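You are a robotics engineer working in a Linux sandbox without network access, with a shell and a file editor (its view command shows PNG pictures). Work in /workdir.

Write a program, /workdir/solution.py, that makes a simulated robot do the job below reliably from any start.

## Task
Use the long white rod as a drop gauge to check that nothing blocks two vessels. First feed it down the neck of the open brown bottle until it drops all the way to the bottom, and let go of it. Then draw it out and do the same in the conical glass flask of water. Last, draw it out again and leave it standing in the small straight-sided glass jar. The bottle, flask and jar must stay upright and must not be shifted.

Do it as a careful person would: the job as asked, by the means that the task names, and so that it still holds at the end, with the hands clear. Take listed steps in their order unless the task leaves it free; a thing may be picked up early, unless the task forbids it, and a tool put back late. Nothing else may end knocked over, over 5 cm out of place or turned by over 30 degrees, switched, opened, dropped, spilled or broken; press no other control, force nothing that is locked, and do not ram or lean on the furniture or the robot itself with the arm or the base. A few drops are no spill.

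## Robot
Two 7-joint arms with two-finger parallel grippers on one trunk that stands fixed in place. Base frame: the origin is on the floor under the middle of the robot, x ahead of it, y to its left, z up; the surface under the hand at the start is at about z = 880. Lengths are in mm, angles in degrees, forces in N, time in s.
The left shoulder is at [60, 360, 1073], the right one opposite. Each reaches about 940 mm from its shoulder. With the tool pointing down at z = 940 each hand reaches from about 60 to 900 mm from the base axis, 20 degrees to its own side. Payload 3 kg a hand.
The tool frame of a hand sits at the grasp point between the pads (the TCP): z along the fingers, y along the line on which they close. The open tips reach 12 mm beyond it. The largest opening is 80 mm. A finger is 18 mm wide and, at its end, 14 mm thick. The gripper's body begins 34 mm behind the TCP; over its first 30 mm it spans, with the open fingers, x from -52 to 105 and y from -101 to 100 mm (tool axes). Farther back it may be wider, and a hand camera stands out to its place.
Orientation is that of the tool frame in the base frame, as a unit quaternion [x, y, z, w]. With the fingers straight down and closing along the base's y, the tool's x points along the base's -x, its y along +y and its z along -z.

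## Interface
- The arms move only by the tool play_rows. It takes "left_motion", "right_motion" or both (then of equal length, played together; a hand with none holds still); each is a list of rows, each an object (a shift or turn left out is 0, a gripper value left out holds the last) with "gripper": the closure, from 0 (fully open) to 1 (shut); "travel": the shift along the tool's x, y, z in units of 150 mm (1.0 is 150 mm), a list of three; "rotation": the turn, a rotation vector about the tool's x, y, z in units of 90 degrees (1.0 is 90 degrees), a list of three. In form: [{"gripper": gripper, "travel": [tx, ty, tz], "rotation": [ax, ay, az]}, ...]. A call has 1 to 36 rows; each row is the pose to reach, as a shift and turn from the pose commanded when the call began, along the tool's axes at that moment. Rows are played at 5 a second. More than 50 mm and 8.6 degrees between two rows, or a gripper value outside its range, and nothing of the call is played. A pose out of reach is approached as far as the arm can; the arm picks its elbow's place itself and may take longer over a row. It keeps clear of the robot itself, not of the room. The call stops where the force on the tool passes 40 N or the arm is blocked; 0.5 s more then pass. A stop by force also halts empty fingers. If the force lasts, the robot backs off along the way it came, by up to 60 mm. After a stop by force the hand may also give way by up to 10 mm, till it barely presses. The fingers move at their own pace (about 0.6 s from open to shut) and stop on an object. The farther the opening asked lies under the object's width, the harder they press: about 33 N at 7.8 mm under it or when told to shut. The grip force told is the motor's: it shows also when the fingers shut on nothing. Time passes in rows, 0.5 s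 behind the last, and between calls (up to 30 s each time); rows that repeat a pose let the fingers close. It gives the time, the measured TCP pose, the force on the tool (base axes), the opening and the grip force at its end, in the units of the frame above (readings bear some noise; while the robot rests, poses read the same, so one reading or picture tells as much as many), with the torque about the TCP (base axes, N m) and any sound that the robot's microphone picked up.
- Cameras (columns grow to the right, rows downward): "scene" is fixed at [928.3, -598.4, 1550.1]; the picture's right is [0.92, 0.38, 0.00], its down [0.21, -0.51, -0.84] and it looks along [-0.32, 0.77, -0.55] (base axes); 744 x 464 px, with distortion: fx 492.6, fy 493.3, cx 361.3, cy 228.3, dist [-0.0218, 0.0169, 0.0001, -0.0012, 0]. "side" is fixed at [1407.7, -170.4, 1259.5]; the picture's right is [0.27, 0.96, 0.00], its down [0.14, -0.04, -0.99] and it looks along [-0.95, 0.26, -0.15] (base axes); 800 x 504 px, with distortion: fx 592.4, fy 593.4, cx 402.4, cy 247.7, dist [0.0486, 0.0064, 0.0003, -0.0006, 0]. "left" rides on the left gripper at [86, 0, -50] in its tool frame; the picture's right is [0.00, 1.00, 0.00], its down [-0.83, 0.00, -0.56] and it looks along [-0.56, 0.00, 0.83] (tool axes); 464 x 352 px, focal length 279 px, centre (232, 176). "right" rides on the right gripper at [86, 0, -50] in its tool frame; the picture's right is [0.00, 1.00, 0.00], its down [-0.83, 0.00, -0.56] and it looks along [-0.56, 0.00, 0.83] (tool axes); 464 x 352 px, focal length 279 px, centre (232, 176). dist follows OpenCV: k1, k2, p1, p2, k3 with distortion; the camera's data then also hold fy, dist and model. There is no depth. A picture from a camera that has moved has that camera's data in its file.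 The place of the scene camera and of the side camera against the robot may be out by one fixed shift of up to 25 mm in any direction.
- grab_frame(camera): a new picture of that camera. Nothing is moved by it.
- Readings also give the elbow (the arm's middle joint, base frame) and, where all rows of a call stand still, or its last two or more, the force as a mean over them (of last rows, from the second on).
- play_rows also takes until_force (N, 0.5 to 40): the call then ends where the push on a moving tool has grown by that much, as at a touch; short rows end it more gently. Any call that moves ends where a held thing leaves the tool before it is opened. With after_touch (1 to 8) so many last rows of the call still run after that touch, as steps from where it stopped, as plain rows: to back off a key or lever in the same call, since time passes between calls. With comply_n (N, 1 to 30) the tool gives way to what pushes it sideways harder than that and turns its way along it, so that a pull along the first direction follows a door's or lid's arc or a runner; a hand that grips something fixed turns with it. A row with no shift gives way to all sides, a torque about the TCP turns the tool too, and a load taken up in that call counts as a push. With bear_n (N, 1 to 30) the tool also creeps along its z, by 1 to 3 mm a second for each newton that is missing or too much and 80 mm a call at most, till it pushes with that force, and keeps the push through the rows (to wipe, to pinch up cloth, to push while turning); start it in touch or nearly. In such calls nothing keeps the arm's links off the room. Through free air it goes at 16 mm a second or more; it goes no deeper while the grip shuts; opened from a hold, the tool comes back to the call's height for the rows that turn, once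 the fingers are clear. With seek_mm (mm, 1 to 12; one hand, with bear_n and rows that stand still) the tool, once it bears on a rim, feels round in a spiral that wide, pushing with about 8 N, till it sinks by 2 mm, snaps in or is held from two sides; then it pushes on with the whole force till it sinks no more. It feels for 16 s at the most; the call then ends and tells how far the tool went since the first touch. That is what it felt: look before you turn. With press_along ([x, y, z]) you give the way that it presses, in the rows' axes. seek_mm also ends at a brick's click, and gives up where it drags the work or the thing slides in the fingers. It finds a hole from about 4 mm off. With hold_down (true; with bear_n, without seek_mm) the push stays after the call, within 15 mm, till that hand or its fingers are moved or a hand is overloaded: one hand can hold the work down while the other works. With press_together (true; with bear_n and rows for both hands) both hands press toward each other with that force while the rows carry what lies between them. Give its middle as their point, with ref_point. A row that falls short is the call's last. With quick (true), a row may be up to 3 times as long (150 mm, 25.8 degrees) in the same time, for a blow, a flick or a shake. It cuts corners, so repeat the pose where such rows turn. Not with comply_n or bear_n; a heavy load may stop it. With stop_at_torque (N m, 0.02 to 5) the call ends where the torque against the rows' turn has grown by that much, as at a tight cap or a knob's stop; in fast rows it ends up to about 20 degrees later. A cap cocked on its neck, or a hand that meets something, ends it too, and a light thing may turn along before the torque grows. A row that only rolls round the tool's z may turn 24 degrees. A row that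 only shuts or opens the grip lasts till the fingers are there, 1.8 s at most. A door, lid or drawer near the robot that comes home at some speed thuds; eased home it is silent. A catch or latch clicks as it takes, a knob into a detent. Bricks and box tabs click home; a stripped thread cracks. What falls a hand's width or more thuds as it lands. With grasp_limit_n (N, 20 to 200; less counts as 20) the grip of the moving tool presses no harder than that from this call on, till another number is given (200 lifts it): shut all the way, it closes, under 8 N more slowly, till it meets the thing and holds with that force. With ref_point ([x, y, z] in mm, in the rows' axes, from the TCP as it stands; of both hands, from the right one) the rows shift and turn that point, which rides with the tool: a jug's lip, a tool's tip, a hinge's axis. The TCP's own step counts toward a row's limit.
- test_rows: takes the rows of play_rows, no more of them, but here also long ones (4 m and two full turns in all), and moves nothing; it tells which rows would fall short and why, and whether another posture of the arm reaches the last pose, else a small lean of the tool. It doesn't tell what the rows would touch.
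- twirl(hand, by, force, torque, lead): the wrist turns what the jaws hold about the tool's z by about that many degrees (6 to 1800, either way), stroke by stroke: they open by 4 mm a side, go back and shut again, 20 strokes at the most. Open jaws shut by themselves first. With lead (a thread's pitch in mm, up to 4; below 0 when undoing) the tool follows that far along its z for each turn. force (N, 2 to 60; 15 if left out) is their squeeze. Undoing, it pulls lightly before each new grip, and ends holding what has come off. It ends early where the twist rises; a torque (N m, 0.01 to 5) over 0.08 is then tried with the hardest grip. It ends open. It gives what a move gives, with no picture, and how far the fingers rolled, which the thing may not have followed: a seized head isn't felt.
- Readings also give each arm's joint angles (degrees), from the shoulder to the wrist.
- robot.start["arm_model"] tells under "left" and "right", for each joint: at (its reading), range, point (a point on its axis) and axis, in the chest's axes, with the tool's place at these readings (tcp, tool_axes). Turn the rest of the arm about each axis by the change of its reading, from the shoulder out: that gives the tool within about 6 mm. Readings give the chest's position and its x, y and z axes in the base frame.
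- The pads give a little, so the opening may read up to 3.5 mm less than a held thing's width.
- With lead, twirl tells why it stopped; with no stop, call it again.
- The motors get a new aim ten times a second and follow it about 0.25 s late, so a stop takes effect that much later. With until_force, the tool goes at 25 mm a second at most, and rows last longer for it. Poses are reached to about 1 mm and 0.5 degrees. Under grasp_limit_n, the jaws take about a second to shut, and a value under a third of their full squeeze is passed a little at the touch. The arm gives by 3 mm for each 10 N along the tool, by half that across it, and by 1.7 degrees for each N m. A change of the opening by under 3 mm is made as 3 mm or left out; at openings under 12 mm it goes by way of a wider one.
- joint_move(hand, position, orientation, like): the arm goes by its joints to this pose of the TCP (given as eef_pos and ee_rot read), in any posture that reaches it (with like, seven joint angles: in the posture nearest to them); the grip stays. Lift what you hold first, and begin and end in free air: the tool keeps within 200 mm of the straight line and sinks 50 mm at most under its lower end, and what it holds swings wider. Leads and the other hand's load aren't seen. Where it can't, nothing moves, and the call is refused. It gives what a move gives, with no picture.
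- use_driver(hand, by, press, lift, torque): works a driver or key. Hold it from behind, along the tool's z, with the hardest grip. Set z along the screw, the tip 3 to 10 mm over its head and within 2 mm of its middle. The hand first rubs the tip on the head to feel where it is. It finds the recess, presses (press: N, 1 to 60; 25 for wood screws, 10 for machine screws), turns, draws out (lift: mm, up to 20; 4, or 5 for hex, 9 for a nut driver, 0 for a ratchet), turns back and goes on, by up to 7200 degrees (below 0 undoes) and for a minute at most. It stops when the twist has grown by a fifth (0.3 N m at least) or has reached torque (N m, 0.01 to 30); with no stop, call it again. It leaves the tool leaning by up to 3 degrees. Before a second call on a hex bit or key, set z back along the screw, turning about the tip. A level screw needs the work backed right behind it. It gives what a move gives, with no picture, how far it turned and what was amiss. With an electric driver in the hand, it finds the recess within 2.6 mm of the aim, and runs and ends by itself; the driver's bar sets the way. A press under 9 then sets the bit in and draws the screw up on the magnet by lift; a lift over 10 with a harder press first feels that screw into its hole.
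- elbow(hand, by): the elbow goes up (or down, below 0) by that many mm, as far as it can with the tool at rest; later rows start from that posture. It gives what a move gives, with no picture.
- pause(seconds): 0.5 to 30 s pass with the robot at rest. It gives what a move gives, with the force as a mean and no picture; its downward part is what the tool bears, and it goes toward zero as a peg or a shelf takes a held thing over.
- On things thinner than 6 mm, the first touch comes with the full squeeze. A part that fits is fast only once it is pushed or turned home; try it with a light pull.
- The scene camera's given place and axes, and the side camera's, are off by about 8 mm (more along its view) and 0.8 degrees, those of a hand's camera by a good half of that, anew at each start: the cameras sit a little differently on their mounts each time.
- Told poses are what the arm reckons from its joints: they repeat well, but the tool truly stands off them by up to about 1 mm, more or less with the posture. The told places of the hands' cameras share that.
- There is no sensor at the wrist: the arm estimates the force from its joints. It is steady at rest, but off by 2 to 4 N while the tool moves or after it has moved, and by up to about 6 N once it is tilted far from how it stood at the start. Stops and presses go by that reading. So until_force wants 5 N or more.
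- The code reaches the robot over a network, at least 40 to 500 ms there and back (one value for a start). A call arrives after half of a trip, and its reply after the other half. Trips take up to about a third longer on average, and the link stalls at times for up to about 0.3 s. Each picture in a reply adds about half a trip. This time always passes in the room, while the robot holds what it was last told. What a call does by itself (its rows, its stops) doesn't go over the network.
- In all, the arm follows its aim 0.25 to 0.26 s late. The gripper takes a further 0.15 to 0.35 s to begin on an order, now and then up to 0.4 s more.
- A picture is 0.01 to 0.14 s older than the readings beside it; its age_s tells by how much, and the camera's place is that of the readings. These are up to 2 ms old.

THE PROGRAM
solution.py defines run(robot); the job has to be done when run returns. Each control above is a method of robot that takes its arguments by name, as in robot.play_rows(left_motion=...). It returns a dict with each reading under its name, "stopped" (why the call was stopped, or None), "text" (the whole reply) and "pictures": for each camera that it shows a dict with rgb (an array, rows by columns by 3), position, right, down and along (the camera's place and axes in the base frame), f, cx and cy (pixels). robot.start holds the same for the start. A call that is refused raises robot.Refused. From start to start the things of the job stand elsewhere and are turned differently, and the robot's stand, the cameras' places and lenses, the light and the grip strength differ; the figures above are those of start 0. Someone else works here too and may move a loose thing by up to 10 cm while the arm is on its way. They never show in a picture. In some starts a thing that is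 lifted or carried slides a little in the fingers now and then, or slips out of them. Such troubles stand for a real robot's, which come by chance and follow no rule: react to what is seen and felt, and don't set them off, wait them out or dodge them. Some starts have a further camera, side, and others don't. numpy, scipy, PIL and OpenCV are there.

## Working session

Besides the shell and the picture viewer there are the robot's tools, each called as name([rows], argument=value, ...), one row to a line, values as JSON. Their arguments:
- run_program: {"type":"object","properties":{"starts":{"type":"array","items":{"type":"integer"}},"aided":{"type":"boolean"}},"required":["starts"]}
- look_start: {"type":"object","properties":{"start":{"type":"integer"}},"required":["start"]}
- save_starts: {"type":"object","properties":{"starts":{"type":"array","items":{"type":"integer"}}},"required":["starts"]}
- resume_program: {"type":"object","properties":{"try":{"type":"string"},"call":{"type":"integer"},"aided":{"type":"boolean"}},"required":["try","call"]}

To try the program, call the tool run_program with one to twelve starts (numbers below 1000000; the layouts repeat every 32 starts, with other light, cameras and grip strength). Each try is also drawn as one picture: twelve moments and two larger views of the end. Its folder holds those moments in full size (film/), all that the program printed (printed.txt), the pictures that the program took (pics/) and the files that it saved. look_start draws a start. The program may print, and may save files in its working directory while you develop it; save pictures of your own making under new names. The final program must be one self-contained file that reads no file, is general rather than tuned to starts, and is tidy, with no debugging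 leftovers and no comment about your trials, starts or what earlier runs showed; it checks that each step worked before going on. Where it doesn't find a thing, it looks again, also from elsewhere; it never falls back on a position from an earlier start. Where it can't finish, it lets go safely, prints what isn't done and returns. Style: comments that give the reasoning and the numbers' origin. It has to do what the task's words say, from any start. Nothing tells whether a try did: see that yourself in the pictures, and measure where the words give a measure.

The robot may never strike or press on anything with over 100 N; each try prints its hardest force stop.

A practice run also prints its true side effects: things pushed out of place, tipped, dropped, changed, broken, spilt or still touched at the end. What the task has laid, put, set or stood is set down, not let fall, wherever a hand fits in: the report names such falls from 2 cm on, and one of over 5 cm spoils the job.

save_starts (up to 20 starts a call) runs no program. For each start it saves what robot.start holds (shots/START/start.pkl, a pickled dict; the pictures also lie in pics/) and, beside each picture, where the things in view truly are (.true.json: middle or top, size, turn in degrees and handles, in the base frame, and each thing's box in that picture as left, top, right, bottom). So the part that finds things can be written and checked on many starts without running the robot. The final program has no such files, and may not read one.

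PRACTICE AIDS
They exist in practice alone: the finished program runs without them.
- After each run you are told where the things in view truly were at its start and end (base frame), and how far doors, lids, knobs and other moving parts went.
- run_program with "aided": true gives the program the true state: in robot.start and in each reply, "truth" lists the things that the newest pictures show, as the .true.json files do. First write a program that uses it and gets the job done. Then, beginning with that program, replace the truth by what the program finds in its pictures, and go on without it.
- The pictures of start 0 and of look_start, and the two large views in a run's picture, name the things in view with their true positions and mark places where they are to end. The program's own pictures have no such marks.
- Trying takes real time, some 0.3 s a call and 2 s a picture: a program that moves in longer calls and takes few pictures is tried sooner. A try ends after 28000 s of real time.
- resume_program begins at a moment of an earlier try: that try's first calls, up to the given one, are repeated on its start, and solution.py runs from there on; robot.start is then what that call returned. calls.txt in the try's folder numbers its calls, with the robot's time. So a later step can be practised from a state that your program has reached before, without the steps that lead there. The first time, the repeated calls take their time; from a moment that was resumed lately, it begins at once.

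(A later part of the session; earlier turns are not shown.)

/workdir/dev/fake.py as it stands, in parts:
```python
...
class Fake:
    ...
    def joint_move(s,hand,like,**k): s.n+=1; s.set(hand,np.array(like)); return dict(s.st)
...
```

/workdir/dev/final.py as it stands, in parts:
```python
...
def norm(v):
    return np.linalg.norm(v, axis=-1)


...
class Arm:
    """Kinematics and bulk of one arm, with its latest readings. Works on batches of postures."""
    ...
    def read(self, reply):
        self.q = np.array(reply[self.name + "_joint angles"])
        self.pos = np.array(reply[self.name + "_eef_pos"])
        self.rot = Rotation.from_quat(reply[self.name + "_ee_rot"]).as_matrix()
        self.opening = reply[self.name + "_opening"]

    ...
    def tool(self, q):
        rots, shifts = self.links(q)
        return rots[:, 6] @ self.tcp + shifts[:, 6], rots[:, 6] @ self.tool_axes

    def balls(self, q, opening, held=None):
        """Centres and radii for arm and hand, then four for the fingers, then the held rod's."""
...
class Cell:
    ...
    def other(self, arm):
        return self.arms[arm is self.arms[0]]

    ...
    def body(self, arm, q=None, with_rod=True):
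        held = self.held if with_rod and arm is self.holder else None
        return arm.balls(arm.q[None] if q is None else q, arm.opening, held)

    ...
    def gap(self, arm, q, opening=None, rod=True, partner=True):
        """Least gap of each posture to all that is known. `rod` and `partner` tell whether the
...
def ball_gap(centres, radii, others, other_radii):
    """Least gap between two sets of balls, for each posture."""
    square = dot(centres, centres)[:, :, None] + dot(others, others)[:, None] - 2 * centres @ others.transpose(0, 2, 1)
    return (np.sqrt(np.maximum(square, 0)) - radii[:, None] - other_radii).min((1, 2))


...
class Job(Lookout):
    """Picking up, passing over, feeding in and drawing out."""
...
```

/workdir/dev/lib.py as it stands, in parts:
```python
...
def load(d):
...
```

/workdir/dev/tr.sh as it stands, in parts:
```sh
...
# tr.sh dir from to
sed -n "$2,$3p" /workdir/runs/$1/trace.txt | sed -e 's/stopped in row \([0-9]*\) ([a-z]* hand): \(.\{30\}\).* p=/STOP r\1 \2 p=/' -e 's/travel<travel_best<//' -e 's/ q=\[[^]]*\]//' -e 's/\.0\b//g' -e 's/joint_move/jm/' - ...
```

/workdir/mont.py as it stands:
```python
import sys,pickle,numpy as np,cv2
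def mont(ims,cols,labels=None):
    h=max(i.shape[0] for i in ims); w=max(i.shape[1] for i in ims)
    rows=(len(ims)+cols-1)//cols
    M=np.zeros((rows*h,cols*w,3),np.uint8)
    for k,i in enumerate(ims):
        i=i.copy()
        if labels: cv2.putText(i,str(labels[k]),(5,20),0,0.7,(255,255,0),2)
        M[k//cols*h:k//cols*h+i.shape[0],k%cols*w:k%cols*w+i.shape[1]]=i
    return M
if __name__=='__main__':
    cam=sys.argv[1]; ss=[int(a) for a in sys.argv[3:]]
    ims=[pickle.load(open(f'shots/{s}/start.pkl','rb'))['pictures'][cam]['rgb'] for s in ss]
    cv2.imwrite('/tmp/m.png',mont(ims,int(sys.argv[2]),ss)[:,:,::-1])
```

```bash
cd /workdir/dev && grep -n "" /workdir/runs/014_start50/trace.txt | sed -n '55,125p' | cut -c1-330 | sed -e 's/travel<travel_best<//'
```

```text
55:45 90.1 play_rows left glide<shift<pick_up stopped in row 11 (left hand): the force on the tool changed by as much as was asked; the commanded pose now lies on the row's line, as far along as the tool got p=[353.1, 558.2, 891.9] F=[-0.5, 1.5, 2.3] o=36.1 g=0.0 q=[-43, -12, 10, 164, 4, 28, 68] ROD [365.0, 512.0, 884.0] 15.0 90
56:46 91.2 play_rows left glide<shift<pick_up  p=[353.2, 558.3, 893.1] F=[-0.6, 1.0, 1.2] o=36.1 g=0.1 q=[-43, -13, 10, 164, 4, 28, 68] ROD [365.0, 512.0, 884.0] 15.0 90
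57:47 93.6 play_rows left jaws<grip<pick_up  p=[353.2, 558.3, 893.1] F=[-0.5, 1.0, 1.1] o=6.7 g=22.4 q=[-43, -13, 10, 164, 4, 28, 68] ROD [366.0, 512.0, 884.0] 15.0 90
58:48 97.1 play_rows left glide<shift<pick_up  p=[352.5, 558.2, 1078.3] F=[-0.5, -0.1, -2.4] o=6.7 g=22.7 q=[-41, -36, 7, 151, 4, 64, 67] ROD [365.0, 512.0, 1069.0] 15.0 90 inhand_err=[-2.7 -0.1  0.4]
59:49 100.9 joint_move left pass_over  p=[360.0, 588.8, 1060.6] F=[0.4, -1.6, -0.8] o=6.7 g=21.9 q=[-45, -17, 2, 136, 11, 80, 30] ROD [349.0, 542.0, 1070.0] -14.0 68 inhand_err=[-2.4 -0.3  0.3]
60:50 104.2 joint_move right look<pass_over  p=[625.9, -80.5, 1327.2] F=[-1.6, -2.2, -1.2] o=80.0 g=0.1 q=[13, -2, 9, 93, 17, 62, -64] ROD [349.0, 542.0, 1070.0] -14.0 68 inhand_err=[-2.3 -0.3  0.1]
61:51 106.8 joint_move right look<pass_over  p=[434.7, 405.9, 1162.9] F=[-2.3, -0.9, -1.8] o=80.0 g=0.0 q=[50, 41, 16, 62, 31, 43, -127] ROD [349.0, 542.0, 1070.0] -14.0 68 inhand_err=[-2.3 -0.5  0.1]
62:52 106.8 grab_frame right snap<look<pass_over  ROD [349.0, 542.0, 1070.0] -14.0 68
63:53 106.8 grab_frame left snap<see_held<pass_over  ROD [349.0, 542.0, 1070.0] -14.0 68
64:   FIT held_pass_over q=0.68 lat=0.3 along=-2.3 dtilt=-0.2
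65:54 109.9 play_rows right jaws<pass_over  p=[435.0, 405.6, 1163.2] F=[-2.0, -0.8, -1.6] o=35.9 g=0.0 q=[50, 41, 16, 62, 31, 43, -127] ROD [349.0, 542.0, 1070.0] -14.0 68 inhand_err=[ 1.7 -0.1 -0.1]
66:55 112.2 joint_move right pass_over  p=[344.2, 441.1, 1128.8] F=[-1.9, -0.2, -0.9] o=35.9 g=0.1 q=[54, 41, 21, 69, 30, 35, -177] ROD [349.0, 542.0, 1070.0] -14.0 68 inhand_err=[ 1.7 -0.2 -0.1]
67:56 115.3 play_rows right glide<pass_over  p=[333.6, 478.6, 1096.6] F=[-3.2, 0.3, -1.1] o=35.9 g=0.1 q=[58, 51, 19, 56, 26, 37, -173] ROD [349.0, 542.0, 1070.0] -14.0 68 inhand_err=[ 1.7 -0.1 -0.1]
68:57 117.5 play_rows right jaws<grip<pass_over  p=[333.7, 478.6, 1096.5] F=[-2.5, 0.5, -0.7] o=7.8 g=22.3 q=[58, 51, 19, 56, 26, 37, -173] ROD [349.0, 542.0, 1070.0] -14.0 68 inhand_err=[ 1.7 -0.1 -0.1]
69:58 119.8 play_rows left jaws<let_go<pass_over  p=[359.9, 588.9, 1060.4] F=[-0.6, -0.7, -0.9] o=35.6 g=0.1 q=[-45, -17, 2, 136, 11, 80, 30] ROD [348.0, 542.0, 1070.0] -14.0 68 inhand_err=[-1.4 -0.4 -1.4]
70:59 121.8 play_rows left glide<shift<let_go<pass_over  p=[366.1, 606.8, 1107.0] F=[-0.3, -2.0, -1.3] o=35.6 g=0.1 q=[-45, -16, 1, 129, 10, 87, 30] ROD [348.0, 542.0, 1070.0] -14.0 68 inhand_err=[-1.4 -0.5 -1.5]
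71:60 123.2 joint_move left park<pass_over  p=[430.5, 557.2, 1243.0] F=[-1.7, 0.3, -1.4] o=35.6 g=0.1 q=[-32, -25, 1, 119, 5, 86, 16] ROD [348.0, 542.0, 1070.0] -14.0 68 inhand_err=[-1.4 -0.5 -1.4]
72:61 124.7 joint_move left park<pass_over  p=[390.9, 480.6, 1337.2] F=[-1.1, 0.8, -1.1] o=35.6 g=0.1 q=[-19, -45, 0, 125, 0, 80, 0] ROD [348.0, 542.0, 1070.0] -14.0 68 inhand_err=[-1.4 -0.2 -1.4]
73:62 joint_move pass_over REFUSED it found no way there; nothing moved
74:63 128.6 play_rows right glide<rise<pass_over  p=[347.3, 484.3, 1132.3] F=[-3.1, 0.1, -0.6] o=7.8 g=21.6 q=[60, 55, 18, 43, 23, 45, -169] ROD [362.0, 548.0, 1106.0] -14.0 68 inhand_err=[-0.8 -0.3 -1.4]
75:64 joint_move pass_over REFUSED it found no way there; nothing moved
76:65 130.7 play_rows right glide<rise<pass_over  p=[335.7, 480.2, 1176.3] F=[-1.1, 0.2, -2.2] o=7.8 g=21.8 q=[60, 53, 18, 41, 21, 49, -165] ROD [350.0, 544.0, 1150.0] -13.0 68 inhand_err=[-1.2 -0.7 -1.1]
77:66 joint_move pass_over REFUSED it found no way there; nothing moved
78:67 132.7 play_rows right glide<rise<pass_over  p=[323.8, 459.1, 1208.7] F=[-0.9, -0.2, -0.5] o=7.8 g=21.8 q=[58, 43, 19, 53, 23, 46, -166] ROD [338.0, 522.0, 1182.0] -13.0 68 inhand_err=[-1.7  0.  -1.6]
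79:68 joint_move pass_over REFUSED it found no way there; nothing moved
80:69 134.9 play_rows right glide<rise<pass_over  p=[308.6, 489.0, 1240.6] F=[6.1, -21.3, -27.3] o=7.8 g=22.3 q=[63, 55, 19, 30, 20, 51, -163] ROD [322.0, 555.0, 1220.0] -12.0 73 inhand_err=[-1.3 -0.1 -1.1]
81:70 joint_move pass_over REFUSED it found no way there; nothing moved
82:71 136.5 play_rows right glide<rise<pass_over stopped in row 3 (right hand): the force on the tool passed its limit at 40 N (the readings are from after the stop) (hand on the other arm); the commanded pose is now the measured one p=[309.2, 483.4, 1246.6] F=[-3.2, -1.3, -1.0] o=7.8 g=22.1 q=[63, 55, 19, 30, 19, 53, -162] ROD 
83:   PRINT Setback: the right arm was stopped: stopped in row 3 (right hand): the force on the tool passed its limit at 40 N (the readings are from after the stop) (hand on the other arm); the commanded pose is now the measured one.
84:72 138.2 play_rows left jaws<let_go<back_off  p=[385.7, 483.9, 1351.3] F=[-1.6, -0.1, -1.5] o=35.6 g=0.0 q=[-18, -41, -2, 119, 0, 88, -3] ROD [324.0, 550.0, 1222.0] -12.0 72 inhand_err=[-1.2  0.1 -1. ]
85:73 140.0 play_rows left glide<shift<let_go<back_off  p=[373.5, 480.9, 1399.8] F=[-1.2, 0.1, -1.3] o=35.6 g=0.0 q=[-18, -39, -2, 109, 0, 95, -3] ROD [324.0, 550.0, 1222.0] -12.0 72 inhand_err=[-1.2  0.2 -0.9]
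86:   PRINT Setback: the left arm cannot get out of the way.
87:74 141.7 play_rows left jaws<let_go<back_off  p=[373.3, 480.9, 1399.8] F=[-1.4, 0.2, -1.3] o=35.6 g=0.0 q=[-18, -39, -2, 109, 0, 95, -3] ROD [324.0, 550.0, 1222.0] -12.0 72 inhand_err=[-1.1  0.2 -1. ]
88:75 143.6 play_rows left glide<shift<let_go<back_off  p=[360.7, 478.5, 1447.3] F=[-0.5, 0.2, -1.6] o=35.6 g=0.0 q=[-18, -36, -3, 99, 0, 102, -3] ROD [324.0, 550.0, 1222.0] -12.0 72 inhand_err=[-1.3  0.2 -1. ]
89:   PRINT Setback: the left arm cannot get out of the way.
90:   PRINT Setback: the left arm cannot get out of the way.
91:   PRINT Setback: the left arm cannot get out of the way.
92:   PRINT Setback: the left arm cannot get out of the way.
93:   PRINT Setback: the left arm cannot get out of the way.
94:   PRINT Setback: the left arm cannot get out of the way.
95:   PRINT Setback: the left arm cannot get out of the way.
96:   PRINT Setback: the left arm cannot get out of the way.
97:   PRINT Setback: the left arm cannot get out of the way.
98:   PRINT Setback: the left arm cannot get out of the way.
99:   PRINT Not done: the rod has not been stood in the bottle, the flask, the jar.
100:   PRINT Setback: the left arm cannot get out of the way.
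101:   PRINT Setback: the left arm cannot get out of the way.
102:   PRINT Setback: the left arm cannot get out of the way.
103:   PRINT Setback: the left arm cannot get out of the way.
104:   PRINT Setback: the left arm cannot get out of the way.
105:   PRINT Setback: the left arm cannot get out of the way.
106:   PRINT Setback: the left arm cannot get out of the way.
107:   PRINT Setback: the left arm cannot get out of the way.
108:   PRINT Setback: the left arm cannot get out of the way.
109:   PRINT Setback: the left arm cannot get out of the way.
110:   PRINT Setback: the left arm cannot get out of the way.
111:   PRINT Setback: the left arm cannot get out of the way.
112:   PRINT Not done: the hands are not clear, and the rod is still held.
113:   CPU 13
```

View /workdir/runs/014_start50/film.png

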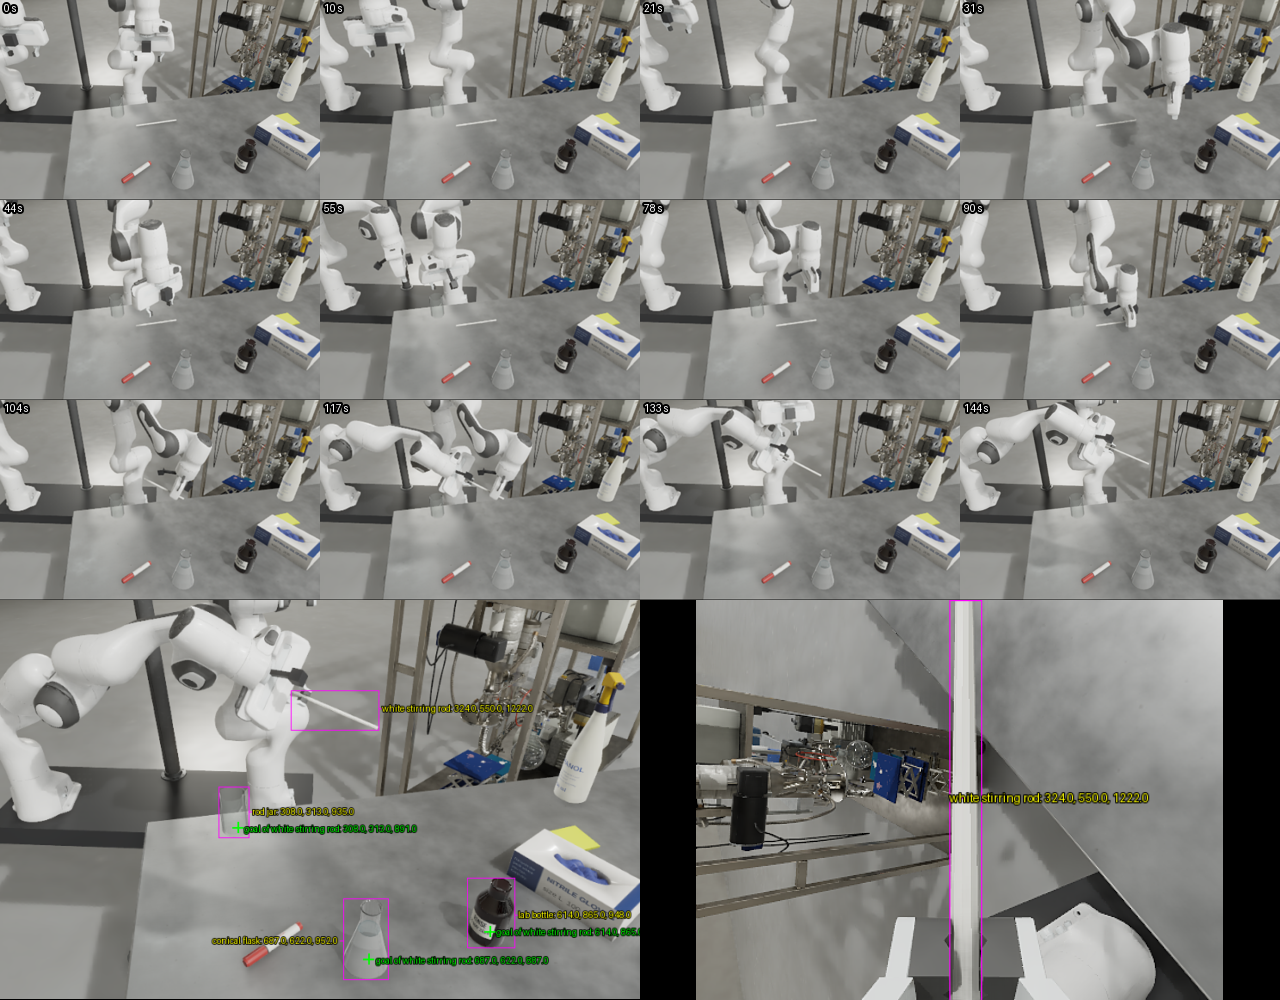

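```bash
cd /workdir/dev && cat lib.py | head -60; cat fake.py; cat > a.py <<'E'
import pickle,numpy as np
exec(open('final.py').read())
np.set_printoptions(precision=1,suppress=True,linewidth=200)
D=pickle.load(open('/workdir/runs/014_start50/log.pkl','rb'))
class R: start=D['start']
j=Job(R)
def restore(n):
    s=D['log'][n-1]['state']
    for a in j.arms: a.pos,a.rot,a.q,a.opening=s['arms'][a.name]
    for a in j.arms:
        if a.name+'_eef_pos' in D['log'][n-1]['rep']: a.read(D['log'][n-1]['rep'])
    for v,f in zip(j.vessels,s['feet']): v.foot=f; v.sure=True
    j.holder={a.name:a for a in j.arms}.get(s['holder']); j.held=s['held']; j.resting=s['resting']
for n in (62,64,66,68,70):
    restore(n-1); e=D['log'][n-1]; a=j.holder
    g=np.array(e['kw']['like']); print(n,a.q,'->',g,np.array(e['kw']['position']))
    q=a.q+np.linspace(0,1,9)[:,None]*(g-a.q)
    c,r=a.balls(q,a.opening,j.held)
    print('  gap',j.gap(a,q),'partner',ball_gap(c,r,*j.body(j.other(a))),'mast',(norm(c[...,:2])-r).min(1)-70)
    print('  tcp z',a.tool(q)[0][:,2])
print(j.arms[1].low,j.arms[1].high)
E
python a.py
```

```text
import sys,pickle,glob,os,time,types,copy,numpy as np,cv2
sys.path[:0]=['/workdir','/workdir/dev']
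from mont import mont
S=types.ModuleType('S')
for p in('p1_base','p2_sight'): exec(compile(open(f'/workdir/dev/{p}.py').read(),p,'exec'),S.__dict__)
np.set_printoptions(precision=2,suppress=True,linewidth=170)
Z=S.Z; unit=S.unit; norm=S.norm
NAMES=("lab bottle","conical flask","rod jar")
def load(d):
    D=pickle.load(open(d+'/log.pkl','rb')); st=D['start']; log=[e for e in D['log'] if e['rep'] is not None]
    arms={h:S.Arm(h,st) for h in('left','right')}
    for h in arms: arms[h].camera_error=log[-1]['state']['cam'][h]
    T0=dict(log[min(40,len(log)-1)]['truth']); T0.update({t['name']:t for t in st.get('truth',[])})
    shots=[]
    for n,e in enumerate(D['log']):
        if e['name']=='grab_frame':
            for h,(p,r,q,o) in e['state']['arms'].items(): arms[h].pos,arms[h].rot,arms[h].q,arms[h].opening=p,r,q,o
            h=e['kw']['camera']; pic=e['rep']['pictures'][h]
            s=S.Shot(arms[h],pic,arms['left' if h=='right' else 'right']); s.tag=e['where']; s.truth={**T0,**e['truth']}; s.state=e['state']; s.rgb=pic['rgb']; s.n=n+1; s.run=os.path.basename(d)
            s.feet=[np.array(s.truth[k]['centre'][:2]+[880.]) for k in NAMES] if all(k in s.truth for k in NAMES) else None; shots.append(s)
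    return arms,shots
def runs(p): return sorted(glob.glob(f'/workdir/runs/{p}_*'),key=lambda d:(d.split('_')[0],int(d.split('start')[1])))
def save(ims,cols,labels=None,f='/tmp/m.png'): cv2.imwrite(f,mont(ims,cols,labels)[:,:,::-1])
def ov(s,rods,k=2):
    im=cv2.resize(s.rgb,None,fx=k,fy=k,interpolation=cv2.INTER_CUBIC)
    for r,c in zip(rods,[(255,0,0),(0,255,0)]):
        uv=(s.project(S.along(r,np.linspace(0,200,6)))[0]+.5)*k
        for p in uv: cv2.circle(im,p.astype(int).tolist(),3,c,1)
    return im
def crop(s,im,p,w=440,h=500):
    k=im.shape[1]/464; uv=s.project(p)[0]*k; x0=int(np.clip(uv[0]-w/2,0,im.shape[1]-w)); y0=int(np.clip(uv[1]-h/2,0,im.shape[0]-h)); return im[y0:y0+h,x0:x0+w]
def fast(run):
    out=[]
    for p in pickle.load(open(f'/workdir/dev/sets/{run}.pkl','rb')):
        s=S.Shot.__new__(S.Shot); s.__dict__.update(p); s.arm=types.SimpleNamespace(name=p['h'],camera_error=p['cam']); s.view_depth=p['view_depth'].astype(np.float32)
        g=p['rgb'].mean(2).astype(np.float32); s.grey=cv2.GaussianBlur(g,(0,0),0.7); s.fields={}; out.append(s)
    return out
def allruns(): return sorted(os.path.basename(f)[:-4] for f in glob.glob('/workdir/dev/sets/*.pkl'))
def standing_cases():
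    for r in allruns():
        sh=fast(r)
        for a,b in zip(sh,sh[1:]):
            if b.n==a.n+1 and ((a.tag=='snap<feed' and b.tag=='snap<feed') or (a.tag.startswith('snap<look<watch<draw_out') and b.tag=='snap<draw_out')):
                V=S.make_vessels(); t=b.truth['white stirring rod']
                i=np.argmin([norm(f[:2]-t['centre'][:2]) for f in b.feet]); v=V[i]; v.foot=a.state['feet'][i]
                yield a,b,v,t
def err(rod,t):
    c=np.array(t['centre'])-rod.mean(0); a=S.axis_of(rod); al=c@a
    return norm(c-al*a),np.degrees(np.arccos(abs(a[2])))-min(t['tilt'],180-t['tilt'])
"""Kinematic stand-in for the robot, to try the planner offline."""
import sys,pickle,json,glob,time,numpy as np,types,os
sys.path.insert(0,'/workdir/dev')
from scipy.spatial.transform import Rotation as R
import final as S
class Refused(Exception): pass
class Fake:
    Refused=Refused
    def __init__(s,n):
        s.start=pickle.load(open(f'/workdir/shots/{n}/start.pkl','rb')); s.truth={}
        for f in glob.glob(f'/workdir/shots/{n}/pics/*.true.json'):
            for t in json.load(open(f))['things']: s.truth[t['name']]=t
        s.st={k:v for k,v in s.start.items() if k.startswith(('left_','right_'))}; s.st['stopped']=None
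        s.arm={h:S.Arm(h,s.start) for h in('left','right')}; s.n=0; s.job=None; s.minq4=999; s.ev=[]
    def set(s,h,q):
        p,r=s.arm[h].tool(np.array([q])); s.st[h+'_eef_pos']=p[0]; s.st[h+'_ee_rot']=R.from_matrix(r[0]).as_quat(); s.st[h+'_joint angles']=q; s.minq4=min(s.minq4,q[3])
    def joint_move(s,hand,like,**k): s.n+=1; s.set(hand,np.array(like)); return dict(s.st)
    def play_rows(s,until_force=None,**k):
        s.n+=1; (n,rows),=k.items(); h=n[:-7]; p0=np.array(s.st[h+'_eef_pos']); r0=R.from_quat(s.st[h+'_ee_rot']); stop=None
        for row in rows:
            if 'gripper' in row: s.st[h+'_opening']=max(7,80*(1-row['gripper'])); continue
            p=p0+r0.apply(np.array(row['travel'])*150); r=(r0*R.from_rotvec(np.array(row['rotation'])*90,degrees=True)).as_matrix()
            q,ok=s.arm[h].solve(p[None],r[None],np.array([s.st[h+'_joint angles']]),20)
            if not ok[0]: s.ev.append('short')
            s.set(h,q[0]); j=s.job
            if until_force:
                if j.holder is j.arms[h=='right']:
                    tip=p+r@j.held[1]; v=min(j.vessels,key=lambda v:np.linalg.norm((v.foot-tip)[:2]))
                    if tip[2]<880+v.floor-1: stop='touch'; break
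                elif (p+r@[0,0,12])[2]-9*abs(r[2,0])<879: stop='touch'; break
        return dict(s.st,stopped=stop)
S.fit_lying=lambda shots,rod:(rod,1)
S.slide=lambda shots,rod,reach:rod
class J(S.Job):
    def snap(j,arm): return types.SimpleNamespace(arm=arm,eye=arm.pos+arm.rot@arm.camera_at)
    def recheck(j,*a): pass
    def see_held(j,*a): return True
    def see_standing(j,*a): return True
    def watch(j,arm,vessel,path):
        s=S.Job.watch(j,arm,vessel,path); d=s.eye-vessel.at(vessel.height)
        j.robot.ev.append('w(%d,%d,%d)'%(S.norm(d),np.degrees(np.arcsin(S.unit(d)[2])),np.degrees(np.arccos(min(1,abs(S.unit(d*(1,1,0))@arm.rot[:,1])))))); return s
    def find_missing(j):
        if j.vessels[0].sure: return
        T=j.robot.truth
        for v,n in zip(j.vessels,("lab bottle","conical flask","rod jar")): v.foot=np.array(T[n]['centre'][:2]+[880.]); v.sure=True
        t=T['white stirring rod']; j.resting=np.array(t['centre'])+np.outer((100,-100),S.heading(t['yaw']-90))
        if os.environ.get('MOVE'):
            g=np.random.default_rng(j.robot.seed)
            for _ in range(100):
                r=j.resting.mean(0)+S.heading(g.uniform(0,360))*g.uniform(50,150)+np.outer((100,-100),S.heading(g.uniform(0,360)))
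                if min(S.norm(S.along(r,np.arange(0,201,5))-v.foot).min()-v.profile[1,1] for v in j.vessels)>6: break
            j.resting=r
if __name__=='__main__':
    import traceback
    for n in map(int,sys.argv[1:]):
        f=Fake(n%32); f.seed=n; j=J(f); f.job=j; t=time.time(); ev=f.ev
        for name in('pass_over','feed','draw_out','pick_up'):
            def wrap(fn,name):
                def g(*a):
                    fn(*a); ev.append(name[:4].upper()+(':'+j.holder.name[0]+str(round(np.degrees(np.arctan2(*(j.held[1]-j.held[0])[[0,2]])))) if j.holder else ''))
                    if j.holder: ev[-1]+='t%d'%np.degrees(np.arccos(abs(S.axis_of(j.carried())[2]))) if name=='draw_out' else 'h%d'%(j.holder.pos[2]-880) if name=='pass_over' else ''
                return g
            setattr(j,name,wrap(getattr(j,name),name))
        tb=j.travel_best
        def tbw(arm,q,cost):
            i=tb(arm,q,cost); ev.append(f'{cost[i]:.1f}'+('' if i==cost.argmin() else '*')); return i
        j.travel_best=tbw
        try:
            if os.environ.get('MOVE'): j.find_missing(); j.pick_up(j.vessels[0]); j.pass_over(j.vessels[0]); j.finish()
            else:
                for v in j.vessels: j.gauge(v)
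                j.finish()
            res='ok'
        except S.Trouble as e: res='TROUBLE '+str(e)+' '+'<'.join(x.name for x in traceback.extract_tb(e.__traceback__)[1:])
        print(n,res,f.n,round(time.time()-t),round(f.minq4),' '.join(ev),flush=True)
62 [  58.2   50.6   19.3   56.4   26.2   37.2 -173.3] -> [48.3 56.5 25.8 56.2 60.4 32.9 95.7] [ 426.2  456.9 1061.3]
  gap [26.6 32.1 37.7 43.4 40.3 55.1 55.  47.  39.5] partner [ 85.   79.4 114.9 126.1 133.3 122.  129.5 139.7 140.9] mast [26.6 32.1 37.7 43.4 49.2 55.1 61.1 67.1 73.3]
  tcp z [1096.1 1091.7 1087.3 1083.1 1078.8 1074.6 1070.3 1065.9 1061.3]
64 [  59.5   55.    17.9   43.4   23.    45.3 -168.9] -> [60.  28.4  6.1 86.9 58.4 14.8 78.3] [ 427.2  366.7 1143. ]
  gap [22.3 23.1 24.3 26.  28.3 31.2 35.  39.7 45.4] partner [55.9 33.6 49.5 85.4 93.9 82.4 66.9 88.2 99.9] mast [22.3 23.1 24.3 26.  28.3 31.2 35.  39.7 45.4]
  tcp z [1131.7 1138.  1142.8 1146.2 1148.3 1148.9 1148.3 1146.3 1143. ]
66 [  60.4   52.9   17.5   40.9   21.3   48.8 -165.3] -> [ 59.3  39.    3.2  77.6 126.8  29.1  -6.5] [ 445.2  397.3 1082.1]
  gap [ 2.4  4.  22.7 25.8 28.7 31.8 35.  38.3 35.3] partner [ 12.4  14.   32.7  82.2  97.7 108.8 109.8 134.9 178. ] mast [17.8 20.3 23.  25.8 28.7 31.8 35.  38.3 41.7]
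  tcp z [1176.2 1172.5 1168.2 1162.1 1153.2 1140.9 1124.8 1105.1 1082.1]
68 [  58.    43.2   18.7   53.4   23.    46.1 -166. ] -> [ 53.1  50.8  10.5  64.5 109.2  48.8 -14.3] [ 420.7  443.9 1082.5]
  gap [-15.6   8.5  22.6  40.1  44.4  48.9  53.6  52.9  36.1] partner [ -5.6  18.5  32.6  83.5 101.9 116.6 132.3 133.2 168.4] mast [28.6 32.1 36.  40.1 44.4 48.9 53.6 58.4 63.4]
  tcp z [1207.9 1187.5 1169.5 1153.3 1138.5 1124.6 1111.  1097.2 1082.5]
70 [  63.1   55.4   19.3   30.2   20.1   51.  -162.7] -> [46.3 39.1  8.7 72.6 72.4 64.4 69. ] [ 423.4  355.6 1114.3]
  gap [-26.7 -11.    9.2  37.8  49.4  60.7  71.7  73.1  79.3] partner [-16.7  -1.   19.2  75.7  96.4  95.1  99.7 151.9 151.5] mast [ 2.1 14.2 26.1 37.8 49.4 60.7 71.7 82.5 93. ]
  tcp z [1240.5 1219.  1198.8 1180.  1163.  1148.  1134.8 1123.7 1114.3]
[-164.  -99. -164.    6. -164.  -33. -209.] [164.  99. 164. 174. 164. 179. 119.]
```

```bash
cd /workdir/runs; grep -c REFUSED 0{08,09,13,14}*/trace.txt; grep -h REFUSED 0{08,09,13,14}*/trace.txt | sort | uniq -c | sort -rn | head -20
```

```text
008_start0/trace.txt:0
008_start12/trace.txt:0
008_start18/trace.txt:0
008_start5/trace.txt:0
009_start10/trace.txt:0
009_start11/trace.txt:0
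009_start13/trace.txt:144
009_start14/trace.txt:0
009_start16/trace.txt:0
009_start17/trace.txt:0
013_start13/trace.txt:0
013_start33/trace.txt:0
013_start34/trace.txt:0
013_start35/trace.txt:0
013_start36/trace.txt:0
013_start38/trace.txt:0
013_start39/trace.txt:0
013_start40/trace.txt:0
014_start13/trace.txt:0
014_start36/trace.txt:0
014_start38/trace.txt:0
014_start50/trace.txt:5
      1 99 joint_move feed REFUSED it found no way there; nothing moved
      1 98 joint_move feed REFUSED it found no way there; nothing moved
      1 97 joint_move feed REFUSED it found no way there; nothing moved
      1 96 joint_move feed REFUSED it found no way there; nothing moved
      1 95 joint_move feed REFUSED it found no way there; nothing moved
      1 94 joint_move feed REFUSED it found no way there; nothing moved
      1 93 joint_move feed REFUSED it found no way there; nothing moved
      1 92 joint_move feed REFUSED it found no way there; nothing moved
      1 91 joint_move feed REFUSED it found no way there; nothing moved
      1 90 joint_move feed REFUSED it found no way there; nothing moved
      1 89 joint_move feed REFUSED it found no way there; nothing moved
      1 88 joint_move feed REFUSED it found no way there; nothing moved
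      1 87 joint_move feed REFUSED it found no way there; nothing moved
      1 86 joint_move feed REFUSED it found no way there; nothing moved
      1 85 joint_move feed REFUSED it found no way there; nothing moved
      1 84 joint_move feed REFUSED it found no way there; nothing moved
      1 83 joint_move feed REFUSED it found no way there; nothing moved
      1 82 joint_move feed REFUSED it found no way there; nothing moved
      1 81 joint_move feed REFUSED it found no way there; nothing moved
      1 80 joint_move feed REFUSED it found no way there; nothing moved
```

```bash
cd /workdir/runs; grep -n -B3 -m1 REFUSED 009_start13/trace.txt | cut -c1-250; cat > /workdir/solution.py <<'E'
import sys,numpy as np
sys.path.insert(0,'/workdir/dev')
import pickle, final as S
from scipy.spatial.transform import Rotation as R
def run(robot):
    D=pickle.load(open('/workdir/runs/014_start50/log.pkl','rb'))
    a=S.Arm('right',D['start']); a.read(robot.start); print(a.q)
    def mv(q,like=True):
        q=np.array(q,float); p,r=a.tool(q[None])
        try:
            rep=robot.joint_move(hand='right',position=p[0].tolist(),orientation=R.from_matrix(r[0]).as_quat().tolist(),**(dict(like=q.tolist()) if like else {}))
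            a.read(rep); print('ok',q,'->',a.q,rep['stopped']); return True
        except robot.Refused as e: print('refused',q,e); return False
    q0=a.q.copy(); g=np.array([48.3,56.5,25.8,56.2,60.4,32.9,95.7])
    for f in (1,0.75,0.5,0.25,0.1,0.03):
        if mv(q0+f*(g-q0)): break
    mv(g)
    mv(q0)
E
```

```text
60-49 101.9 play_rows right jaws<let_go<pass_over  p=[614.5, -42.0, 1096.0] F=[-0.5, -2.5, 0.0] o=36.3 g=0.2 q=[25, 12, 2, 100, 12, 63, 91] ROD [598.0, 0.0, 1095.0] -159.0 79 inhand_err=[-1.4  0.2 -2. ]
61-50 103.8 play_rows right glide<shift<let_go<pass_over  p=[615.7, -52.4, 1145.3] F=[-2.3, -1.2, -0.1] o=36.3 g=0.1 q=[24, 10, 2, 96, 12, 70, 92] ROD [599.0, 0.0, 1095.0] -159.0 79 inhand_err=[-1.6 -0.5 -1.4]
62-51 106.9 joint_move right park<pass_over  p=[390.7, -480.4, 1337.9] F=[-0.6, 0.5, -1.3] o=36.3 g=0.1 q=[-19, -45, 0, 125, 0, 80, 0] ROD [598.0, 0.0, 1095.0] -159.0 79 inhand_err=[-1.5  0.1 -2.1]
63:52 joint_move feed REFUSED it found no way there; nothing moved
```

resume_program(try="014_start50", call=61, aided=true)

```text
start 50: the program ran to its end; ended at 131 s after 6 calls; force stops 0; side effects: stir rod is still touched; picture: runs/015_start50/film.png
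truly, at the start (base frame, mm): white stirring rod middle [365.0, 512.0, 884.0], turned 15.0 degrees; lab bottle middle [614.0, 865.0, 948.0], turned 34.0 degrees; conical flask middle [687.0, 622.0, 952.0], turned 2.0 degrees; rod jar middle [308.0, 313.0, 935.0], turned -49.0 degrees; marker pen middle [663.0, 447.0, 889.0], turned -45.0 degrees
truly, at the end (base frame, mm): white stirring rod middle [347.0, 542.0, 1070.0], turned -14.0 degrees; lab bottle middle [614.0, 865.0, 948.0], turned 34.0 degrees; conical flask middle [687.0, 622.0, 952.0], turned 2.0 degrees; rod jar middle [308.0, 313.0, 935.0], turned -49.0 degrees; marker pen middle [663.0, 447.0, 889.0], turned -45.0 degrees
[  58.2   50.6   19.3   56.4   26.2   37.2 -173.3]
refused [48.3 56.5 25.8 56.2 60.4 32.9 95.7] it found no way there; nothing moved
refused [50.775 55.025 24.175 56.25  51.85  33.975 28.45 ] it found no way there; nothing moved
refused [ 53.25  53.55  22.55  56.3   43.3   35.05 -38.8 ] it found no way there; nothing moved
ok [  55.725   52.075   20.925   56.35    34.75    36.125 -106.05 ] -> [  55.7   52.    21.    56.4   35.2   36.1 -106.5] None
refused [48.3 56.5 25.8 56.2 60.4 32.9 95.7] it found no way there; nothing moved
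ok [  58.2   50.6   19.3   56.4   26.2   37.2 -173.3] -> [  58.    50.7   19.8   56.2   25.3   37.3 -172.5] None
```

```bash
cd /workdir; python - <<'E'
s=open('solution.py').read()
i=s.index("    for f in (1,0.75")
s=s[:i]+'''    def test(q):
        q=np.array(q,float); p,r=a.tool(q[None]); back=R.from_matrix(a.rot).inv()
        rep=robot.test_rows(right_motion=[dict(travel=(back.apply(p[0]-a.pos)/150).tolist(),rotation=((back*R.from_matrix(r[0])).as_rotvec(degrees=True)/90).tolist())])
        print(rep['text'][:300])
    for f in np.arange(.1,1.01,.1):
        if not mv(q0+f*(g-q0)): test(q0+f*(g-q0))
    mv(q0)
'''
open('solution.py','w').write(s)
E
```

```text
(no output)
```

resume_program(try="014_start50", call=61, aided=true)

```text
start 50: the program ran to its end; ended at 141 s after 11 calls; force stops 0; side effects: stir rod is still touched; picture: runs/016_start50/film.png
truly, at the start (base frame, mm): white stirring rod middle [365.0, 512.0, 884.0], turned 15.0 degrees; lab bottle middle [614.0, 865.0, 948.0], turned 34.0 degrees; conical flask middle [687.0, 622.0, 952.0], turned 2.0 degrees; rod jar middle [308.0, 313.0, 935.0], turned -49.0 degrees; marker pen middle [663.0, 447.0, 889.0], turned -45.0 degrees
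truly, at the end (base frame, mm): white stirring rod middle [414.0, 524.0, 1075.0], turned 2.0 degrees; lab bottle middle [614.0, 865.0, 948.0], turned 34.0 degrees; conical flask middle [687.0, 622.0, 952.0], turned 2.0 degrees; rod jar middle [308.0, 313.0, 935.0], turned -49.0 degrees; marker pen middle [663.0, 447.0, 889.0], turned -45.0 degrees
[  58.2   50.6   19.3   56.4   26.2   37.2 -173.3]
ok [  57.21   51.19   19.95   56.38   29.62   36.77 -146.4 ] -> [  58.6   50.8   17.4   56.2   32.1   37.4 -147. ] None
ok [  56.22   51.78   20.6    56.36   33.04   36.34 -119.5 ] -> [  57.    51.6   19.2   56.3   34.7   36.6 -119.9] None
ok [ 55.23  52.37  21.25  56.34  36.46  35.91 -92.6 ] -> [ 55.6  52.4  20.6  56.   36.8  36.6 -92.5] None
ok [ 54.24  52.96  21.9   56.32  39.88  35.48 -65.7 ] -> [ 55.6  52.3  19.4  56.7  43.   35.6 -67.1] None
ok [ 53.25  53.55  22.55  56.3   43.3   35.05 -38.8 ] -> [ 53.6  53.2  21.8  56.7  44.6  35.  -39.5] None
ok [ 52.26  54.14  23.2   56.28  46.72  34.62 -11.9 ] -> [ 53.7  53.6  20.3  56.2  49.8  35.4 -13. ] None
ok [51.27 54.73 23.85 56.26 50.14 34.19 15.  ] -> [51.5 54.5 23.4 56.3 50.2 34.4 15.2] None
ok [50.28 55.32 24.5  56.24 53.56 33.76 41.9 ] -> [50.  55.4 25.1 56.4 52.8 33.6 42.1] None
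ok [49.29 55.91 25.15 56.22 56.98 33.33 68.8 ] -> [49.7 55.6 24.1 56.4 58.2 33.8 68.4] None
ok [48.3 56.5 25.8 56.2 60.4 32.9 95.7] -> [47.8 56.5 26.6 56.4 59.4 32.6 96. ] None
refused [  58.2   50.6   19.3   56.4   26.2   37.2 -173.3] it found no way there; nothing moved
```

```bash
cd /workdir/dev; cat > a.py <<'E'
import pickle,numpy as np,glob,sys
exec(open('final.py').read())
np.set_printoptions(precision=0,suppress=True,linewidth=200)
rows=[]
for d in sorted(glob.glob('/workdir/runs/0[01]*/log.pkl')):
    if d.split('/')[3][:3] not in('008','009','013','014'): continue
    D=pickle.load(open(d,'rb'))
    class R: start=D['start']
    j=Job(R); last=None; seen=set()
    for n,e in enumerate(D['log']):
        if e['name']=='joint_move':
            a=j.arms[e['kw']['hand']=='right']; g=np.array(e['kw']['like'])
            q=a.q+np.linspace(0,1,21)[:,None]*(g-a.q)
            st=e.get('state') or last
            held=st['held'] if st['holder']==a.name else None
            c,r=a.balls(q,a.opening,held); low=c[...,2]-r
            hand=low[:,a.links_end:len(a.ball_radius)+4].min(1); tcp=a.tool(q)[0]
            dip=lambda z:min(z[0],z[-1])-z.min()
            rod=low[:,len(a.ball_radius)+4:].min(1) if held is not None else hand*0
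            both=np.minimum(rod,hand) if held is not None else hand
            tip=c[:,-1]; s=np.linspace(0,1,21)[:,None]
            rows.append((e['rep'] is None,held is not None,dip(tcp[:,2]),dip(hand),dip(rod),dip(both),norm(tip-tip[0]-s*(tip[-1]-tip[0])).max(),norm(tcp-tcp[0]-s*(tcp[-1]-tcp[0])).max(),np.abs(g-a.q).max(),both.min()-880,d.split('/')[3],n+1))
        if e['rep'] is not None:
            last=e['state']
            for a in j.arms:
                if a.name+'_eef_pos' in e['rep']: a.read(e['rep'])
    del D
pickle.dump(rows,open('/tmp/jm.pkl','wb'))
A=np.array([r[:10] for r in rows],float)
print('ref held diptcp diphand diprod dipboth tipoff tcpoff dq low')
print('refused'); print(np.unique(A[A[:,0]==1].round(),axis=0)[:30])
for h in(0,1):
  B=A[(A[:,0]==0)&(A[:,1]==h)]; print('ok held',h,len(B))
  for k in (3,4,5,6,8): print(k); print(B[np.argsort(-B[:,k])[:4]])
E
python a.py
```

```text
ref held diptcp diphand diprod dipboth tipoff tcpoff dq low
refused
[[  1.   1.   0.   0.   0.   0.  26.  15.  50. 180.]
 [  1.   1.   0.   0.   0.   0.  26.  17.  50. 180.]
 [  1.   1.   0.   0.   0.   0.  27.  16.  47. 180.]
 [  1.   1.   0.   0.   0.   0.  29.  19.  44. 180.]
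 [  1.   1.   0.   0.   0.   0.  30.  17.  37. 180.]
 [  1.   1.   0.   0.   0.   0.  30.  19.  51. 180.]
 [  1.   1.   0.   0.   0.   0.  31.  21.  66. 180.]
 [  1.   1.   0.   0.   0.   0.  34.  25.  67. 180.]
 [  1.   1.   0.   0.   0.   0.  36.  23.  55. 180.]
 [  1.   1.   0.   0.   0.   0.  37.  22.  48. 180.]
 [  1.   1.   0.   0.   0.   0.  37.  23.  58. 180.]
 [  1.   1.   0.   0.   0.   0.  37.  23.  62. 180.]
 [  1.   1.   0.   0.   0.   0.  37.  23.  65. 180.]
 [  1.   1.   0.   0.   0.   0.  38.  28.  47. 180.]
 [  1.   1.   0.   0.   0.   0.  39.  28.  52. 180.]
 [  1.   1.   0.   0.   0.   0.  40.  25.  52. 180.]
 [  1.   1.   0.   0.   0.   0.  41.  19.  97. 180.]
 [  1.   1.   0.   0.   0.   0.  41.  26.  50. 180.]
 [  1.   1.   0.   0.   0.   0.  41.  28.  59. 180.]
 [  1.   1.   0.   0.   0.   0.  42.  28.  60. 180.]
 [  1.   1.   0.   0.   0.   0.  44.  28.  73. 180.]
 [  1.   1.   0.   0.   0.   0.  44.  29.  60. 180.]
 [  1.   1.   0.   0.   0.   0.  45.  32.  62. 180.]
 [  1.   1.   0.   0.   0.   0.  46.  27.  80. 180.]
 [  1.   1.   0.   0.   0.   0.  46.  29.  55. 180.]
 [  1.   1.   0.   0.   0.   0.  46.  32.  50. 180.]
 [  1.   1.   0.   0.   0.   0.  47.  29.  54. 180.]
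 [  1.   1.   0.   0.   0.   0.  47.  31.  65. 180.]
 [  1.   1.   0.   0.   0.   0.  47.  32.  58. 180.]
 [  1.   1.   0.   0.   0.   0.  51.  37.  50. 180.]]
ok held 0 1025
3
[[  0.   0.   0.   8.   0.   8.  25.   6. 132. 232.]
 [  0.   0.   0.   3.   0.   3.  15.  11.  33. 235.]
 [  0.   0.   1.   2.   0.   2.  17.   7. 124. 192.]
 [  0.   0.   1.   2.   0.   2.  18.   7. 123. 192.]]
4
[[  0.   0.   0.   0.   0.   0.  31.  30.  31. 348.]
 [  0.   0.   0.   0.   0.   0.  29.  31.  36. 371.]
 [  0.   0.   0.   0.   0.   0.  28.  24.  29. 416.]
 [  0.   0.   0.   0.   0.   0.  18.  20.  27. 415.]]
5
[[  0.   0.   0.   8.   0.   8.  25.   6. 132. 232.]
 [  0.   0.   0.   3.   0.   3.  15.  11.  33. 235.]
 [  0.   0.   1.   2.   0.   2.  17.   7. 124. 192.]
 [  0.   0.   1.   2.   0.   2.  18.   7. 123. 192.]]
6
[[  0.   0.   0.   0.   0.   0. 158. 115. 148. 193.]
 [  0.   0.   0.   0.   0.   0. 156. 109. 162. 348.]
 [  0.   0.   0.   0.   0.   0. 153. 107. 144. 193.]
 [  0.   0.   0.   0.   0.   0. 149. 109. 132. 194.]]
8
[[  0.   0.   0.   0.   0.   0.  49.  14. 265. 149.]
 [  0.   0.   0.   0.   0.   0.  60.   8. 253. 186.]
 [  0.   0.   0.   0.   0.   0.  51.  10. 244. 185.]
 [  0.   0.   0.   0.   0.   0.  50.  10. 244. 185.]]
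ok held 1 138
3
[[  0.   1.  12.  24.   0.   0.  51.  21.  97.  37.]
 [  0.   1.  22.  12.  29.  29.  77.  34.  86.  68.]
 [  0.   1.  19.   3.  23.  23.  89.  39.  96.  61.]
 [  0.   1.   0.   3.   0.   0.  19.  13.  45. 181.]]
4
[[  0.   1.  17.   0. 129.  63. 186. 115. 161. 111.]
 [  0.   1.   3.   0.  56.  33.  99.  59.  84. 158.]
 [  0.   1.   0.   0.  30.  29.  46.   7.  78. 181.]
 [  0.   1.  22.  12.  29.  29.  77.  34.  86.  68.]]
5
[[  0.   1.  17.   0. 129.  63. 186. 115. 161. 111.]
 [  0.   1.   3.   0.  56.  33.  99.  59.  84. 158.]
 [  0.   1.   0.   0.  30.  29.  46.   7.  78. 181.]
 [  0.   1.  22.  12.  29.  29.  77.  34.  86.  68.]]
6
[[  0.   1.  17.   0. 129.  63. 186. 115. 161. 111.]
 [  0.   1.   0.   0.   9.   9. 111.  17. 123. 172.]
 [  0.   1.   3.   0.  56.  33.  99.  59.  84. 158.]
 [  0.   1.  19.   3.  23.  23.  89.  39.  96.  61.]]
8
[[  0.   1.  17.   0. 129.  63. 186. 115. 161. 111.]
 [  0.   1.   0.   0.   9.   9. 111.  17. 123. 172.]
 [  0.   1.   0.   0.   0.   0.  77.   9. 112. 183.]
 [  0.   1.   0.   0.   1.   1.  58.   9. 105. 170.]]
```

```bash
cd /workdir/dev; cat > a.py <<'E'
import pickle,numpy as np,glob,sys
np.set_printoptions(precision=0,suppress=True,linewidth=200)
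rows=pickle.load(open('/tmp/jm.pkl','rb'))
for r in rows:
    if r[0] and '50' in r[10]: print(np.array(r[:10],float),r[10:])
D=pickle.load(open('/workdir/runs/009_start13/log.pkl','rb'))
print(D['log'][50]['state']['arms']['left'][2],D['log'][50]['state']['arms']['left'][0], D['log'][50]['state']['arms']['left'][1]*100,D['log'][50]['state']['held'])
for e in D['log'][51:70]: print(np.array(e['kw']['like']),np.array(e['kw']['position']))
E
python a.py; ls /workdir/runs | sed -n '/^01[0-2]/p'; cat /workdir/runs/01[012]*/printed.txt | cut -c1-220
```

```text
[  1.   1.   0.  20.  99.  94. 165.   5. 269.  46.] ('014_start50', 62)
[  1.   1.   0.   9.  73.  73. 132.  36. 247. 108.] ('014_start50', 64)
[  1.   1.   0.   0.  47.   0. 117.  51. 159. 122.] ('014_start50', 66)
[  1.   1.   0.   0.  67.   0. 134.  25. 152.  99.] ('014_start50', 68)
[  1.   1.   0.   7.  89.  58. 176.  23. 232. 134.] ('014_start50', 70)
[ 48.  -2.  -7. 126. 105.  -6.  16.] [ 574.   64. 1109.] [[-26. -68.  68.]
 [-89. -10. -44.]
 [ 37. -72. -58.]] [[-18.   0. -22.]
 [111.   0. 131.]]
[ 30.  -6.  -5. 122.  58.  13.  -3.] [ 651.  119. 1222.]
[  3.   1.   4. 106.  32.  43. -51.] [ 713.  241. 1235.]
[ 24. -23.  -5. 134.  43.  19.  14.] [ 586.  190. 1263.]
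[  1.   4.   3. 100.  38.  55. -68.] [ 713.  241. 1235.]
[ -1.   9.   2.  92.  40.  68. -80.] [ 713.  241. 1235.]
[ 27.   2.  -3. 105.  30.  22.  35.] [ 702.   76. 1283.]
[  3.   1.   4. 106.  32.  43. -51.] [ 713.  241. 1235.]
[ 31.  -3.  -3. 119.  55.  11.   3.] [ 658.   86. 1224.]
[  1.   4.   3. 100.  38.  55. -68.] [ 713.  241. 1235.]
[ 12.  -2.   2. 106.  -3.  36.   5.] [ 709.  208. 1278.]
[ -1.   9.   2.  92.  40.  68. -80.] [ 713.  241. 1235.]
[ 29. -12.  -2. 119.  25.  26.  45.] [ 610.   81. 1296.]
[  3.   1.   4. 106.  32.  43. -51.] [ 713.  241. 1235.]
[  1.   4.   3. 100.  38.  55. -68.] [ 713.  241. 1235.]
[ 27.  -3.  -7. 114.  53.  20.   1.] [ 691.  142. 1252.]
[ 29.  -4.  -3. 117.  40.  14.  21.] [ 667.   95. 1252.]
[ 32.  -4.  -9. 103.  26.  40.  48.] [ 653.   81. 1327.]
[ 23.  -5.  -7. 117.  47.  23.  14.] [ 685.  182. 1245.]
[ 26.  -1.  -8. 112.  55.  21.  -2.] [ 705.  154. 1247.]
010_start13
011_start13
012_start13
[ 573.9   63.1 1108.8] [47.7, -1.6, -7.4, 125.8, 105.1, -6.3, 16.2]
up5 ok [573.9, 63.4, 1114.0] [48.2, -2.3, -7.5, 127.1, 98.8, -6.5, 22.7] None
51 1 REF [ 651.  119. 1222.] [ 30.  -6.  -5. 122.  58.  13.  -3.] tip [ 654.  -11. 1110.] 1074.0 it found no way there; nothing moved
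51 0.7 REF [ 638.   97. 1197.] [ 35.  -5.  -5. 123.  72.   7.   3.] tip [ 651.  -53. 1114.] 1074.0 it found no way there; nothing moved
51 0.5 ok [ 625.   86. 1175.] [ 39.  -4.  -6. 124.  82.   3.   7.] [ 44.  -4. -10. 124.  81.   3.   7.] tip [ 649.  -72. 1110.] 1074.0
  back ok [ 574.   64. 1109.] [ 48.  -2.  -7. 126. 105.  -6.  16.] [ 47.  -2.  -6. 126. 105.  -6.  17.] tip [ 634.  -93. 1074.] 1074.0
52 1 REF [ 713.  241. 1235.] [  3.   1.   4. 106.  32.  43. -51.] tip [ 713.  241. 1063.] 1063.0 it found no way there; nothing moved
52 0.7 REF [ 700.  149. 1228.] [ 17.   0.   0. 112.  54.  28. -31.] tip [ 691.   64. 1079.] 1074.0 it found no way there; nothing moved
52 0.5 REF [ 679.  109. 1210.] [ 26.  -0.  -2. 116.  68.  18. -17.] tip [ 674.  -20. 1095.] 1074.0 it found no way there; nothing moved
52 0.3 ok [ 648.   82. 1178.] [ 34.  -1.  -4. 120.  83.   8.  -4.] [ 42.  -1. -11. 120.  84.   8.  -5.] tip [ 659.  -72. 1103.] 1074.0
  back REF [ 574.   64. 1109.] [ 48.  -2.  -7. 126. 105.  -6.  16.] tip [ 634.  -93. 1074.] 1074.0 it found no way there; nothing moved
try0 REF [ 713.  241. 1235.] [  3.   1.   4. 106.  32.  43. -51.] tip [ 713.  241. 1063.] 1063.0
[ 574.   64. 1122.] [ 48.  -3.  -8. 130.  88.  -7.  34.]
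try1 REF [ 713.  241. 1235.] [  3.   1.   4. 106.  32.  43. -51.] tip [ 713.  241. 1063.] 1063.0
[ 574.   64. 1133.] [ 44.  -5.  -4. 133.  69.  -6.  52.]
try2 ok [ 713.  241. 1235.] [  3.   1.   4. 106.  32.  43. -51.] [ 19.   1. -12. 106.  32.  43. -51.] tip [ 713.  241. 1063.] 1059.0
```

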